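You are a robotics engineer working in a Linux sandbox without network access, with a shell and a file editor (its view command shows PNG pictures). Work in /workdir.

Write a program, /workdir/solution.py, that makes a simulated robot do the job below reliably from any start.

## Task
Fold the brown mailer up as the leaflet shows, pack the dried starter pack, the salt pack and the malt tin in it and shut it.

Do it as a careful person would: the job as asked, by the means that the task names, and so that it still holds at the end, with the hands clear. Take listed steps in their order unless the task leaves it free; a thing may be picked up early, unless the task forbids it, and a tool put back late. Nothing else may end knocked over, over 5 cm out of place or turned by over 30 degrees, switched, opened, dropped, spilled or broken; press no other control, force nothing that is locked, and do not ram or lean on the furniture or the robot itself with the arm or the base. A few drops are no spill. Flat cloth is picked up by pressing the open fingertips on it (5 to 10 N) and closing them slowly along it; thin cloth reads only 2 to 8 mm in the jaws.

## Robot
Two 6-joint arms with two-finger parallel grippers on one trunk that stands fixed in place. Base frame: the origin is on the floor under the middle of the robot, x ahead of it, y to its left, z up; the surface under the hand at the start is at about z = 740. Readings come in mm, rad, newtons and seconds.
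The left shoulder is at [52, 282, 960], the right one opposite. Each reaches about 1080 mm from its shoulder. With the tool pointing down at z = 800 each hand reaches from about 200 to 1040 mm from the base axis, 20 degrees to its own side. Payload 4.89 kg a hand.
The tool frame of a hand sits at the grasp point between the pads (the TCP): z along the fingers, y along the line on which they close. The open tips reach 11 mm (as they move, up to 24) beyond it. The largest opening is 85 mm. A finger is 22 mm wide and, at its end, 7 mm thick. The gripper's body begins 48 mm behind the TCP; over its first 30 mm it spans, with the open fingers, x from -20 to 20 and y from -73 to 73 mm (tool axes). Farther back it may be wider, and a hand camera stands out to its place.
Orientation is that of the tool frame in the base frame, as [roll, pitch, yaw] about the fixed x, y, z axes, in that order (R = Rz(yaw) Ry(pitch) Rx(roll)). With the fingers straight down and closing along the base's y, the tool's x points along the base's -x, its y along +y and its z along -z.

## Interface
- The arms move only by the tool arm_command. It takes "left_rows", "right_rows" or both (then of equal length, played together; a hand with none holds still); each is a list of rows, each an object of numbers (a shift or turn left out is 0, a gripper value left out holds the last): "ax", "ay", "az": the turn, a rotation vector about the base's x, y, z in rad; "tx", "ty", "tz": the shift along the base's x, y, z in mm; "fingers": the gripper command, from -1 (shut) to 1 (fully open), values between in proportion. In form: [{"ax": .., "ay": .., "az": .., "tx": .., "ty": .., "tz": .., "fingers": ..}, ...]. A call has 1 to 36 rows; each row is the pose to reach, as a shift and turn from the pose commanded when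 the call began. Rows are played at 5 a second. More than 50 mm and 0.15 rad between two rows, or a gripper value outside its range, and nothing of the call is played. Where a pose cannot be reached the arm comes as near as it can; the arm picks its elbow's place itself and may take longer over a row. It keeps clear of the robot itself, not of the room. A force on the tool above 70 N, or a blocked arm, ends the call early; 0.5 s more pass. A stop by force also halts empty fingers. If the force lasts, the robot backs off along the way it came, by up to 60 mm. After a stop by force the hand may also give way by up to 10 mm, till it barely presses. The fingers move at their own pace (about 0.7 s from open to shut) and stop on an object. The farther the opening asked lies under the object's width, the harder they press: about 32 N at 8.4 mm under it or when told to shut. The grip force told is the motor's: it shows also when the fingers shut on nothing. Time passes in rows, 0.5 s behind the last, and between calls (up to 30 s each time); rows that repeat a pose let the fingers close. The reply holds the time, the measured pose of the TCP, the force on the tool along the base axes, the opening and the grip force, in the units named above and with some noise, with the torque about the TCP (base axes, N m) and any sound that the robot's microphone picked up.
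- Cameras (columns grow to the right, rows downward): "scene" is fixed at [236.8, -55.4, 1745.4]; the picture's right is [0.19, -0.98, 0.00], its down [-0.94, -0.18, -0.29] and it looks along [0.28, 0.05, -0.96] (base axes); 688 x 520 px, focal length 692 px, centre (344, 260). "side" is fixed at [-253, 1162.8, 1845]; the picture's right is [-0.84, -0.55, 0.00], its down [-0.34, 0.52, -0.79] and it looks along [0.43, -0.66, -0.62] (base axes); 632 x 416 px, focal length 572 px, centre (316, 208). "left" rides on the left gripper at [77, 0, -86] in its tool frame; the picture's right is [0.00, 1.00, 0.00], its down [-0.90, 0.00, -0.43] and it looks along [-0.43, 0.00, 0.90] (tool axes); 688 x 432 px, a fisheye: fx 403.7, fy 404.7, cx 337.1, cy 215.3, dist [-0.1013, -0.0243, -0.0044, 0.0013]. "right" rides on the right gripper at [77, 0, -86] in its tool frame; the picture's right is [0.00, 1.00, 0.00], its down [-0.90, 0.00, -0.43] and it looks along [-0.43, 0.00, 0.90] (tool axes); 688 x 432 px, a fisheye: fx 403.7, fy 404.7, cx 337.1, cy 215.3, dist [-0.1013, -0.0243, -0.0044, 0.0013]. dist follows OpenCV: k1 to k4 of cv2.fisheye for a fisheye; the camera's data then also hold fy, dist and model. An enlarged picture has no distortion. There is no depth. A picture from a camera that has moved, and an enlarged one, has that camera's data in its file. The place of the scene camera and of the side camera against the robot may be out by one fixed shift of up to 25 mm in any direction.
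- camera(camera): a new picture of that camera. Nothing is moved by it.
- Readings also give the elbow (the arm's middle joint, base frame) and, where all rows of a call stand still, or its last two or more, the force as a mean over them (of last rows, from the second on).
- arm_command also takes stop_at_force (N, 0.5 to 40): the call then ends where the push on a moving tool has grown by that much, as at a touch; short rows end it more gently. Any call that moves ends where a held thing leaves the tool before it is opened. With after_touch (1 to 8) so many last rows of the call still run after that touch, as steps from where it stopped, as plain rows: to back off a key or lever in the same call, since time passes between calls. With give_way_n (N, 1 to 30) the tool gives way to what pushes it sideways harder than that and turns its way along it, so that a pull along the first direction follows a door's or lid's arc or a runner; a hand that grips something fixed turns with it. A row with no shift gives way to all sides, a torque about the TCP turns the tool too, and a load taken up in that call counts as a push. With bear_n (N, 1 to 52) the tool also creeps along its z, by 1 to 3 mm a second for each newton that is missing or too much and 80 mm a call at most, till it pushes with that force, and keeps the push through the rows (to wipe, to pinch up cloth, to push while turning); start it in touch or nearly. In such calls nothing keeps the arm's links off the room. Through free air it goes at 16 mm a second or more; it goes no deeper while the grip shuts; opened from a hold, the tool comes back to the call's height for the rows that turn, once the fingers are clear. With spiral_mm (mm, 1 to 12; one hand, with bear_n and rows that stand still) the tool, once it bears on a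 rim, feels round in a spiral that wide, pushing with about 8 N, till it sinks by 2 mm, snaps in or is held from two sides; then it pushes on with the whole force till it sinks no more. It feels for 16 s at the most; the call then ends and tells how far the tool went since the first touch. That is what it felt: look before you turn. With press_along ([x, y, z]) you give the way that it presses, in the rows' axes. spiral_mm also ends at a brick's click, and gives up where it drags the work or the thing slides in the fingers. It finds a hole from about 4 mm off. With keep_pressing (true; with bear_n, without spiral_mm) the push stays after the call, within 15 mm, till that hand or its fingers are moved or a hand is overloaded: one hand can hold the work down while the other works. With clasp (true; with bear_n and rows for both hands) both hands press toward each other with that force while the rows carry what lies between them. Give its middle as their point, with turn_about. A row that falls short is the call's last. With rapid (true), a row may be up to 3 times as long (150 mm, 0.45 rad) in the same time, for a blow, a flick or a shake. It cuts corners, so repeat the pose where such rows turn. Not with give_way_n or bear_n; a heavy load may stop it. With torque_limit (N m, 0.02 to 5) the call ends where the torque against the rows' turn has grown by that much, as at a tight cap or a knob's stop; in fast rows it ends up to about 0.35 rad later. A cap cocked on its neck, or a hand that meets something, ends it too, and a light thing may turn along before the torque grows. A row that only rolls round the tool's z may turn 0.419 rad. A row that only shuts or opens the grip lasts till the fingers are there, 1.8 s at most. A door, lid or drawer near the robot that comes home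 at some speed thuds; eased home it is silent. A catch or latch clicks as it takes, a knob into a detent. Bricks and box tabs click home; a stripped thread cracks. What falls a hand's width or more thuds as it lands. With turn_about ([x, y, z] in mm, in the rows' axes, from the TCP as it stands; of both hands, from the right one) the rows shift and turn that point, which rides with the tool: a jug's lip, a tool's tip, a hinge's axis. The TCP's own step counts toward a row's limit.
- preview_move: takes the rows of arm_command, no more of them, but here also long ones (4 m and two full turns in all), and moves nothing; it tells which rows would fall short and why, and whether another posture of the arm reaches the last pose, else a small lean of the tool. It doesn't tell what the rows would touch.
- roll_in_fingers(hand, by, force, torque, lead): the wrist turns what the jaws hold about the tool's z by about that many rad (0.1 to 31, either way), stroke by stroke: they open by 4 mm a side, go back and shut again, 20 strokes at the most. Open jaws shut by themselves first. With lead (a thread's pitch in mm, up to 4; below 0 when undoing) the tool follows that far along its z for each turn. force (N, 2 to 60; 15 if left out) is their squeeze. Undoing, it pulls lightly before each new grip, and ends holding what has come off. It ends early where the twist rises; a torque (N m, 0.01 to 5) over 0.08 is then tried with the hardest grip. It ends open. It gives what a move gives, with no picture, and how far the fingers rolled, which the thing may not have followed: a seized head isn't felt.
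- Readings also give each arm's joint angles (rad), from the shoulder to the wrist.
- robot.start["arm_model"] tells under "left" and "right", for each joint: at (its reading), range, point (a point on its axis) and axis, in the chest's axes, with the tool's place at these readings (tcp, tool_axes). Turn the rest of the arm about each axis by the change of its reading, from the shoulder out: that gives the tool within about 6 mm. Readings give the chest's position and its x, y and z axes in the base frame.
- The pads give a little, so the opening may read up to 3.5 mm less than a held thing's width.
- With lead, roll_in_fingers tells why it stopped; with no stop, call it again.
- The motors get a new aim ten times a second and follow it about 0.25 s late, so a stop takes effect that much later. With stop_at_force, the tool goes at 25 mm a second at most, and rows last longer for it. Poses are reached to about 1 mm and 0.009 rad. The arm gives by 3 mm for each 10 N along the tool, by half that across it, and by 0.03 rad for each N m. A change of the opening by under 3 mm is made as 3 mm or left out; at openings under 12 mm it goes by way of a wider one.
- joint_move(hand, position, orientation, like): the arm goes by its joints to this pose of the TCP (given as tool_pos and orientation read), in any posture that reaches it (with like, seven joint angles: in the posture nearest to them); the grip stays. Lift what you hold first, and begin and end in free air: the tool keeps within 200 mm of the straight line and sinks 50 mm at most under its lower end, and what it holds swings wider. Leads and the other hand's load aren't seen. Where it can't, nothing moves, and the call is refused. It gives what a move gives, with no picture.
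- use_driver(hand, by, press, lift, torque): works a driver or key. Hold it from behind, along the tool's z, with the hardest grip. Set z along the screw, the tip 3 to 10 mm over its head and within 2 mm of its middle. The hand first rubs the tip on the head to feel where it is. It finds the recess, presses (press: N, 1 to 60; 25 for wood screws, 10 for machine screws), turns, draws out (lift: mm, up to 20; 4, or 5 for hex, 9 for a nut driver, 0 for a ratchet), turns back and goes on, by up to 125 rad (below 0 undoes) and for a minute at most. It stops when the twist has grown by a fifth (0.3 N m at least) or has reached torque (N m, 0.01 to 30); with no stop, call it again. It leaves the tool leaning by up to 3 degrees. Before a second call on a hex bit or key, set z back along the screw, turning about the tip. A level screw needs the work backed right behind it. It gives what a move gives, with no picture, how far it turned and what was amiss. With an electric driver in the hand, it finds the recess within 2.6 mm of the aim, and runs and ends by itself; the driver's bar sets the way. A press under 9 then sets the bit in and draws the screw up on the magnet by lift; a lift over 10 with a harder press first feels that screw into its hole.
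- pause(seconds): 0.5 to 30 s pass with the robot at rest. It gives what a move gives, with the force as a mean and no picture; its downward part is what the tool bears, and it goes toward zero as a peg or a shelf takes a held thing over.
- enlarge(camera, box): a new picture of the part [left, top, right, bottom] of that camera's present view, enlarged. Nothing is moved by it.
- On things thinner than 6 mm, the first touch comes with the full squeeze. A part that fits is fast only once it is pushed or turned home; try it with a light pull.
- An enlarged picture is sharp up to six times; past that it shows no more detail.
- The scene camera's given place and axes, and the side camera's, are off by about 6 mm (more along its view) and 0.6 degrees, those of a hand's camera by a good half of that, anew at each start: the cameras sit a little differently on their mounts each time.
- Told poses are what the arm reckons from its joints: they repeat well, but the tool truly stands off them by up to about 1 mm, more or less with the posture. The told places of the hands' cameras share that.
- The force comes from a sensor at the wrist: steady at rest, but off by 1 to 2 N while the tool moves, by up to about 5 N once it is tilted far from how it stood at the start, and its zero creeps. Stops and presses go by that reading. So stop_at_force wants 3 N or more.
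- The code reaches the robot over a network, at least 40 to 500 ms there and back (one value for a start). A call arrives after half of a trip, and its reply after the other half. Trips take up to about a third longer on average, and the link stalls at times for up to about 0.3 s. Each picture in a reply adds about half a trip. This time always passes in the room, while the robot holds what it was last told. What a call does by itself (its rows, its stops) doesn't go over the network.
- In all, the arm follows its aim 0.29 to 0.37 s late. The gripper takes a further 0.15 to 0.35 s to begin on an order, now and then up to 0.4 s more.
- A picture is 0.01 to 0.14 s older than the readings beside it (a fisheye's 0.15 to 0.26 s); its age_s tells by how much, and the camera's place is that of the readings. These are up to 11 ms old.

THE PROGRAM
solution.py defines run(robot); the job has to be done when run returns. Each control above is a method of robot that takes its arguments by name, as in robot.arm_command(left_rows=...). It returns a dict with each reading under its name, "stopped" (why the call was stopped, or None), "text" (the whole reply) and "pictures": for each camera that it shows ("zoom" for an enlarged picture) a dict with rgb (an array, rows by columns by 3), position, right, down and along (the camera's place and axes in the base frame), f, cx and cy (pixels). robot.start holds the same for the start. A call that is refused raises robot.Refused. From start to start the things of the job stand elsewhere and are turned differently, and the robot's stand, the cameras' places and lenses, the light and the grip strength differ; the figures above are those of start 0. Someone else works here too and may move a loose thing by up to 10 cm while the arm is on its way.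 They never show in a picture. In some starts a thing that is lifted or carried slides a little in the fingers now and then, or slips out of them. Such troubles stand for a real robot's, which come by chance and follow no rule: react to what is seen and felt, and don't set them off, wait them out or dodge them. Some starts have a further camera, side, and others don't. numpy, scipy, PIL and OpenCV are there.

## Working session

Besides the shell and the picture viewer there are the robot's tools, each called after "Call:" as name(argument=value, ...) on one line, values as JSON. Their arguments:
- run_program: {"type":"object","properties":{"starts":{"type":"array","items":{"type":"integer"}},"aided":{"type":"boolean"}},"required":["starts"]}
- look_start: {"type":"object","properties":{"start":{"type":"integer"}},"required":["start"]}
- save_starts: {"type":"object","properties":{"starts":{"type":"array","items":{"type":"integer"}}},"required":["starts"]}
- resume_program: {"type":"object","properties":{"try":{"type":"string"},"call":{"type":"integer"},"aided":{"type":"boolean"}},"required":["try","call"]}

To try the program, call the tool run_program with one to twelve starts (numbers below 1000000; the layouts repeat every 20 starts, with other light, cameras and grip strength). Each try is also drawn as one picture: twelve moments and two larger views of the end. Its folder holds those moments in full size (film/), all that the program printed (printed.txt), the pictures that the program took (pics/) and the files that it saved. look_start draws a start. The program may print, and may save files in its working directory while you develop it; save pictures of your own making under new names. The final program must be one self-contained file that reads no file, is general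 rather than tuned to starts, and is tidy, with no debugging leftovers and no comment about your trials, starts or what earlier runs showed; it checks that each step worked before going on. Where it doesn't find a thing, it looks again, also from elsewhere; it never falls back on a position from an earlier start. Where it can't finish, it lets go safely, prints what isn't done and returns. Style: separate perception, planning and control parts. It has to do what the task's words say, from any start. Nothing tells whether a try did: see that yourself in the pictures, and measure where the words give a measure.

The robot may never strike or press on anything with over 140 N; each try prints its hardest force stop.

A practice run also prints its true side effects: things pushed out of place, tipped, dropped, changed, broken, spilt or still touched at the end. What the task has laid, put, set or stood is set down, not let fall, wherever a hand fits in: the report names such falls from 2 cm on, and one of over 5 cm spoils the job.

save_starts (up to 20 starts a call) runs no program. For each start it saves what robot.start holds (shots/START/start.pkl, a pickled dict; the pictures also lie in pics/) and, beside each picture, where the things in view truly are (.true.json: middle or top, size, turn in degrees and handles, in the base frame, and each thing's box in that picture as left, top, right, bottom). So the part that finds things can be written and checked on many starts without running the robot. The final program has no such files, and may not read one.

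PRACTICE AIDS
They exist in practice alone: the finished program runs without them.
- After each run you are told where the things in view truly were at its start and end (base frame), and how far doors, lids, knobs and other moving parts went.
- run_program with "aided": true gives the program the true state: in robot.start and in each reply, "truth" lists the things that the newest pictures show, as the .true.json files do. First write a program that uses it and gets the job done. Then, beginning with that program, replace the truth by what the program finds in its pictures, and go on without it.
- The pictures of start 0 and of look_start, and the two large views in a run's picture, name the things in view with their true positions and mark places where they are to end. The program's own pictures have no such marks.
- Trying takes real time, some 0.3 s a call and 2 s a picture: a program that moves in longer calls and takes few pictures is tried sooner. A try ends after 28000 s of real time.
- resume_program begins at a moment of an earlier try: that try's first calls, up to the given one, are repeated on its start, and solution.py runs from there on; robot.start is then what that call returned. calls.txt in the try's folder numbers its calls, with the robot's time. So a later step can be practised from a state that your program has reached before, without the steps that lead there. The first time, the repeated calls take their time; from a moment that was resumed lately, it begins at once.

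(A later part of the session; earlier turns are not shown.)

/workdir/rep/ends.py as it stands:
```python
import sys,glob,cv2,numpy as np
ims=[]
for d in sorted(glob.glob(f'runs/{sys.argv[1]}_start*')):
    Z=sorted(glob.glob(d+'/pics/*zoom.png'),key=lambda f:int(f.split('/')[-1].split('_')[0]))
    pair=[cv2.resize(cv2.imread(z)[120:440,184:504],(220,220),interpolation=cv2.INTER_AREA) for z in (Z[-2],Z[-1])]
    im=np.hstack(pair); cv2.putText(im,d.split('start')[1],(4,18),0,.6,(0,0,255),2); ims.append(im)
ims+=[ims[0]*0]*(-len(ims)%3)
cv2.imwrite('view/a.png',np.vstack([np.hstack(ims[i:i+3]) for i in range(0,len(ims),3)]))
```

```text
truly, at the start (base frame, mm): brown mailer middle [461.0, 383.0, 741.0], turned -62.0 degrees; dried starter pack middle [340.0, 76.0, 748.0], turned 114.0 degrees; brown mailer inside top [465.0, 385.0, 743.0], turned -62.0 degrees; salt pack middle [504.0, -16.0, 748.0], turned 157.0 degrees; malt tin middle [607.0, -55.0, 748.0], turned -163.0 degrees; brown mailer back wall middle [533.0, 422.0, 741.0], turned to -0.0 degrees (shut 90.0, open 0.0); brown mailer front wall middle [389.0, 344.0, 741.0], turned to 0.0 degrees (shut 90.0, open 0.0); brown mailer left outer wall middle [402.0, 492.0, 741.0], turned to -0.0 degrees (shut 90.0, open 0.0); brown mailer right outer wall middle [520.0, 274.0, 741.0], turned to -0.0 degrees (shut 90.0, open 0.0); brown mailer left back ear middle [479.0, 520.0, 741.0], turned to 0.0 degrees (shut 90.0, open 0.0); brown mailer right back ear middle [585.0, 322.0, 741.0], turned to 0.0 degrees (shut 90.0, open 0.0); brown mailer left front ear middle [337.0, 444.0, 741.0], turned to -0.0 degrees (shut 90.0, open 0.0); brown mailer right front ear middle [443.0, 246.0, 741.0], turned to -0.0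 degrees (shut 90.0, open 0.0); brown mailer lid middle [604.0, 460.0, 741.0], turned to -0.0 degrees (shut 90.0, open 0.0); brown mailer left wall top middle [386.0, 522.0, 741.0], turned to -0.0 degrees (shut 90.0, open 0.0); brown mailer right wall top middle [536.0, 244.0, 741.0], turned to -0.0 degrees (shut 90.0, open 0.0)
truly, at the end (base frame, mm): brown mailer middle [456.0, 216.0, 741.0], turned 1.0 degrees; dried starter pack middle [406.0, 214.0, 751.0], turned -89.0 degrees; brown mailer inside top [456.0, 220.0, 743.0], turned 1.0 degrees; salt pack middle [512.0, 216.0, 751.0], turned -89.0 degrees; malt tin middle [461.0, 215.0, 751.0], turned -67.0 degrees; mill deck middle [540.0, -893.0, 758.0], turned -90.0 degrees; airlock block middle [590.0, -470.0, 750.0], turned -90.0 degrees; airlock bell middle [405.0, -390.0, 755.0], turned -90.0 degrees; raisin jar middle [525.0, -340.0, 799.0], turned -90.0 degrees; notched side panel middle [664.0, -902.0, 783.0], turned -90.0 degrees; yellow t-shirt middle [542.0, 839.0, 766.0], its own corners (two of the hem, then the upper outer ends) [[560.0, 831.0, 741.0], [526.0, 890.0, 741.0], [504.0, 926.0, 745.0], [608.0, 766.0, 741.0]], the middle of its top edge [542.0, 954.0, 741.0], 24% lying open; plain back panel middle [700.0, -902.0, 783.0], turned -90.0 degrees
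truly, parts that move: brown mailer back wall turns from 90 (shut) to 0 (open) degrees: -0 at the start, -0 to 91.3 on the way, 91.1 at the end; brown mailer front wall turns from 90 (shut) to 0 (open) degrees: 0 at the start, 0 to 144.1 on the way, 89.3 at the end; brown mailer left outer wall turns from 90 (shut) to 0 (open) degrees: -0 at the start, -0 to 90.4 on the way, 89.6 at the end; brown mailer right outer wall turns from 90 (shut) to 0 (open) degrees: -0 at the start, -0 to 90.4 on the way, 89.6 at the end; brown mailer left back ear turns from 90 (shut) to 0 (open) degrees: 0 at the start, -1.1 to 150.5 on the way, 89.5 at the end; brown mailer right back ear turns from 90 (shut) to 0 (open) degrees: 0 at the start, -3.3 to 149.8 on the way, 89.5 at the end; brown mailer left front ear turns from 90 (shut) to 0 (open) degrees: -0 at the start, -17.1 to 157.7 on the way, 89.4 at the end; brown mailer right front ear turns from 90 (shut) to 0 (open) degrees: -0 at the start, -17.1 to 157.1 on the way, 89.4 at the end
packing the three things: the thing was not where the fingers closed
The mailer is folded, packed and shut.

start 207: the program ran to its end; ended at 846 s after 430 calls; force stops 0; side effects: none; picture: runs/063_start207/film.png
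truly, at the start (base frame, mm): brown mailer middle [346.0, 205.0, 741.0], turned -56.0 degrees; dried starter pack middle [537.0, -163.0, 748.0], turned 2.0 degrees; brown mailer inside top [350.0, 207.0, 743.0], turned -56.0 degrees; salt pack middle [309.0, -123.0, 748.0], turned -22.0 degrees; malt tin middle [446.0, -111.0, 748.0], turned 141.0 degrees; leaflet middle [704.0, -440.0, 873.0], turned -90.0 degrees; brown mailer right lid wing middle [539.0, 210.0, 741.0], turned to 0.0 degrees (shut 90.0, open 0.0); brown mailer tuck flap middle [544.0, 340.0, 741.0], turned to -0.0 degrees (shut 90.0, open 0.0); brown mailer lid middle [481.0, 297.0, 741.0], turned to -0.0 degrees (shut 90.0, open 0.0); lid disc middle [490.0, -310.0, 750.0], turned -90.0 degrees; leaflet middle [737.0, 30.0, 873.0], turned -96.0 degrees; brown mailer right back ear middle [476.0, 157.0, 741.0], turned to 0.0 degrees (shut 90.0, open 0.0); brown mailer back wall middle [414.0, 251.0, 741.0], turned to -0.0 degrees (shut 90.0, open 0.0); brown mailer left lid wing middle [422.0, 383.0, 741.0], turned to 0.0 degrees (shut 90.0, open 0.0); jar seal middle [395.0, -300.0, 745.0], turned -90.0 degrees; brown mailer right outer wall middle [416.0, 102.0, 741.0], turned to -0.0 degrees (shut 90.0, open 0.0)
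truly, at the end (base frame, mm): brown mailer middle [433.0, 219.0, 741.0], turned 0.0 degrees; dried starter pack middle [384.0, 218.0, 751.0], turned 90.0 degrees; brown mailer inside top [433.0, 223.0, 743.0], turned 0.0 degrees; salt pack middle [487.0, 216.0, 751.0], turned 91.0 degrees; malt tin middle [436.0, 217.0, 751.0], turned -130.0 degrees; airlock block middle [490.0, -570.0, 750.0], turned -90.0 degrees; raisin jar middle [425.0, -440.0, 799.0], turned -90.0 degrees; airlock bell middle [305.0, -490.0, 755.0], turned -90.0 degrees; yellow t-shirt middle [442.0, 739.0, 766.0], its own corners (two of the hem, then the upper outer ends) [[460.0, 731.0, 741.0], [426.0, 790.0, 741.0], [404.0, 826.0, 745.0], [508.0, 666.0, 741.0]], the middle of its top edge [442.0, 854.0, 741.0], 24% lying open; leaflet middle [704.0, -440.0, 873.0], turned -90.0 degrees; bored bung middle [305.0, -395.0, 749.0], turned -90.0 degrees; mill deck middle [440.0, -993.0, 758.0], turned -90.0 degrees; deck rest middle [440.0, -993.0, 746.0], turned -90.0 degrees; notched side panel middle [564.0, -1002.0, 783.0], turned -90.0 degrees
truly, parts that move: brown mailer right lid wing turns from 90 (shut) to 0 (open) degrees: 0 at the start, 0 to 157.7 on the way, 89.8 at the end; brown mailer tuck flap turns from 90 (shut) to 0 (open) degrees: -0 at the start, -0.4 to 115.1 on the way, 88.5 at the end; brown mailer lid turns from 90 (shut) to 0 (open) degrees: -0 at the start, -2.4 to 91.1 on the way, 91.1 at the end; brown mailer right back ear turns from 90 (shut) to 0 (open) degrees: 0 at the start, -3.1 to 150.6 on the way, 89.5 at the end; brown mailer back wall turns from 90 (shut) to 0 (open) degrees: -0 at the start, -0 to 91.3 on the way, 91.1 at the end; brown mailer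 left lid wing turns from 90 (shut) to 0 (open) degrees: 0 at the start, -1.4 to 158.3 on the way, 90.3 at the end; brown mailer right outer wall turns from 90 (shut) to 0 (open) degrees: -0 at the start, -0 to 90.4 on the way, 89.6 at the end; brown mailer right inner wall turns from 90 (shut) to 0 (open) degrees: -0 at the start, -0 to 109.2 on the way, 85.5 at the end
The mailer is folded, packed and shut.

start 209: the program ran to its end; ended at 928 s after 436 calls; force stops 0; side effects: none; picture: runs/063_start209/film.png
truly, at the start (base frame, mm): brown mailer middle [447.0, 167.0, 741.0], turned -5.0 degrees; dried starter pack middle [365.0, -16.0, 748.0], turned -142.0 degrees; brown mailer inside top [448.0, 171.0, 743.0], turned -5.0 degrees; salt pack middle [590.0, -28.0, 748.0], turned 178.0 degrees; malt tin middle [457.0, -138.0, 748.0], turned -106.0 degrees; brown mailer right lid wing middle [567.0, 319.0, 741.0], turned to 0.0 degrees (shut 90.0, open 0.0); lid disc middle [540.0, -310.0, 750.0], turned -90.0 degrees; brown mailer tuck flap middle [470.0, 405.0, 741.0], turned to -0.0 degrees (shut 90.0, open 0.0); brown mailer right back ear middle [567.0, 236.0, 741.0], turned to 0.0 degrees (shut 90.0, open 0.0); brown mailer right front ear middle [552.0, 76.0, 741.0], turned to -0.0 degrees (shut 90.0, open 0.0); brown mailer lid middle [463.0, 329.0, 741.0], turned to -0.0 degrees (shut 90.0, open 0.0); leaflet middle [797.0, 151.0, 873.0], turned -84.0 degrees; jar seal middle [445.0, -300.0, 745.0], turned -90.0 degrees; leaflet middle [754.0, -440.0, 873.0], turned -90.0 degrees; brown mailer back wall middle [455.0, 249.0, 741.0], turned to -0.0 degrees (shut 90.0, open 0.0); brown mailer right wall top middle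 [605.0, 152.0, 741.0], turned to -0.0 degrees (shut 90.0, open 0.0)
truly, at the end (base frame, mm): brown mailer middle [457.0, 220.0, 741.0], turned 0.0 degrees; dried starter pack middle [407.0, 219.0, 751.0], turned -90.0 degrees; brown mailer inside top [457.0, 224.0, 743.0], turned 0.0 degrees; salt pack middle [510.0, 220.0, 751.0], turned -89.0 degrees; malt tin middle [459.0, 219.0, 751.0], turned -15.0 degrees; airlock block middle [540.0, -570.0, 750.0], turned -90.0 degrees; raisin jar middle [475.0, -440.0, 799.0], turned -90.0 degrees; airlock bell middle [355.0, -490.0, 755.0], turned -90.0 degrees; bored bung middle [355.0, -395.0, 749.0], turned -90.0 degrees; yellow t-shirt middle [492.0, 739.0, 766.0], its own corners (two of the hem, then the upper outer ends) [[510.0, 731.0, 741.0], [476.0, 790.0, 741.0], [454.0, 826.0, 745.0], [558.0, 666.0, 741.0]], the middle of its top edge [492.0, 854.0, 741.0], 24% lying open; mill deck middle [490.0, -993.0, 758.0], turned -90.0 degrees; leaflet middle [754.0, -440.0, 873.0], turned -90.0 degrees; deck rest middle [490.0, -993.0, 746.0], turned -90.0 degrees
truly, parts that move: brown mailer right lid wing turns from 90 (shut) to 0 (open) degrees: 0 at the start, 0 to 158.6 on the way, 90.6 at the end; brown mailer tuck flap turns from 90 (shut) to 0 (open) degrees: -0 at the start, -0.9 to 114.1 on the way, 88.9 at the end; brown mailer right back ear turns from 90 (shut) to 0 (open) degrees: 0 at the start, -3.2 to 148.5 on the way, 89.5 at the end; brown mailer right front ear turns from 90 (shut) to 0 (open) degrees: -0 at the start, -18.6 to 156.6 on the way, 89.4 at the end; brown mailer lid turns from 90 (shut) to 0 (open) degrees: -0 at the start, -2.3 to 90.7 on the way, 90.7 at the end; brown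 mailer back wall turns from 90 (shut) to 0 (open) degrees: -0 at the start, -0 to 91.3 on the way, 91.1 at the end; brown mailer right wall top turns from 90 (shut) to 0 (open) degrees: -0 at the start, -0.6 to 99.1 on the way, 93.7 at the end; brown mailer right inner wall turns from 90 (shut) to 0 (open) degrees: -0 at the start, -0 to 109.7 on the way, 85.7 at the end
The mailer is folded, packed and shut.
```

```bash
cd /workdir; python3 rep/ends.py 063; for d in runs/063_start*; do echo -n "${d: -3}: "; awk '{print substr($4,1,3)}' $d/calls.txt | sed -n 245,375p | uniq -c | awk '{printf "%s%s ", substr($2,1,1), $1}' | grep -oP 'a1 p1 c1 a5 e1 (c\d )?a\d+ e\d' | awk '{printf "[%s %s] ", $(NF-1), $NF}'; echo; done; cmp solution.py runs/063_start209/solution.py && echo same; grep -nE "open\(|pickle|truth|imwrite|TODO|debug" solution.py; wc -l solution.py
```

```text
194: [a12 e1] [a12 e1] [a9 e1] 
197: [a12 e1] [a12 e1] [a9 e1] 
198: [a12 e1] [a12 e1] [a9 e1] 
199: [a12 e1] [a12 e1] [a9 e1] 
200: [a12 e1] [a12 e1] [a9 e1] 
201: [a12 e1] [a12 e1] [a9 e1] 
203: [a12 e1] [a12 e1] [a9 e1] 
204: [a12 e1] [a12 e1] [a9 e1] 
205: [a12 e1] [a12 e1] [a10 e1] 
206: [a13 e1] [a12 e1] [a9 e1] 
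207: [a12 e1] [a12 e1] [a9 e1] 
209: [a12 e1] [a12 e1] [a9 e1] 
same
1881 solution.py
```

View /workdir/view/a.png

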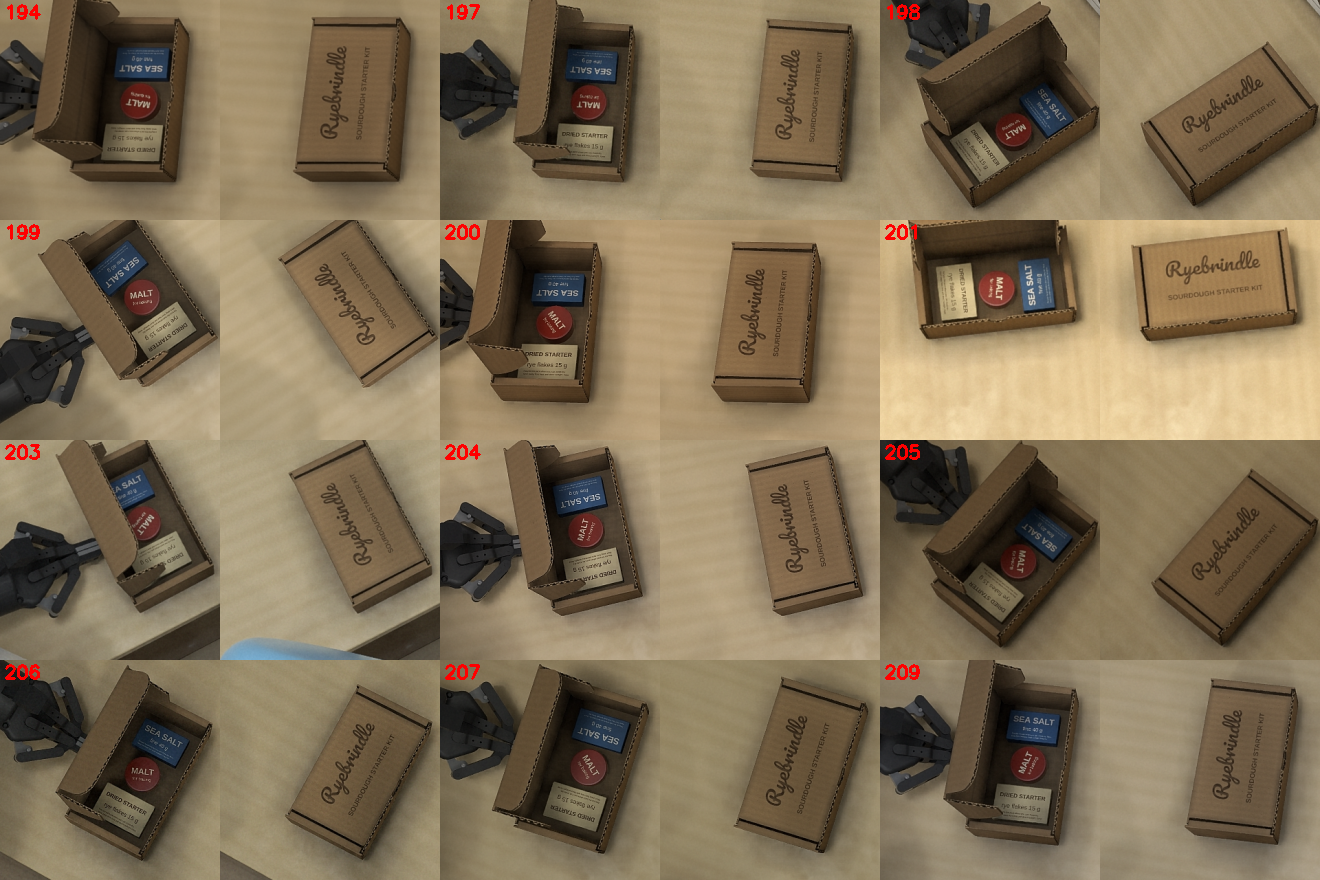

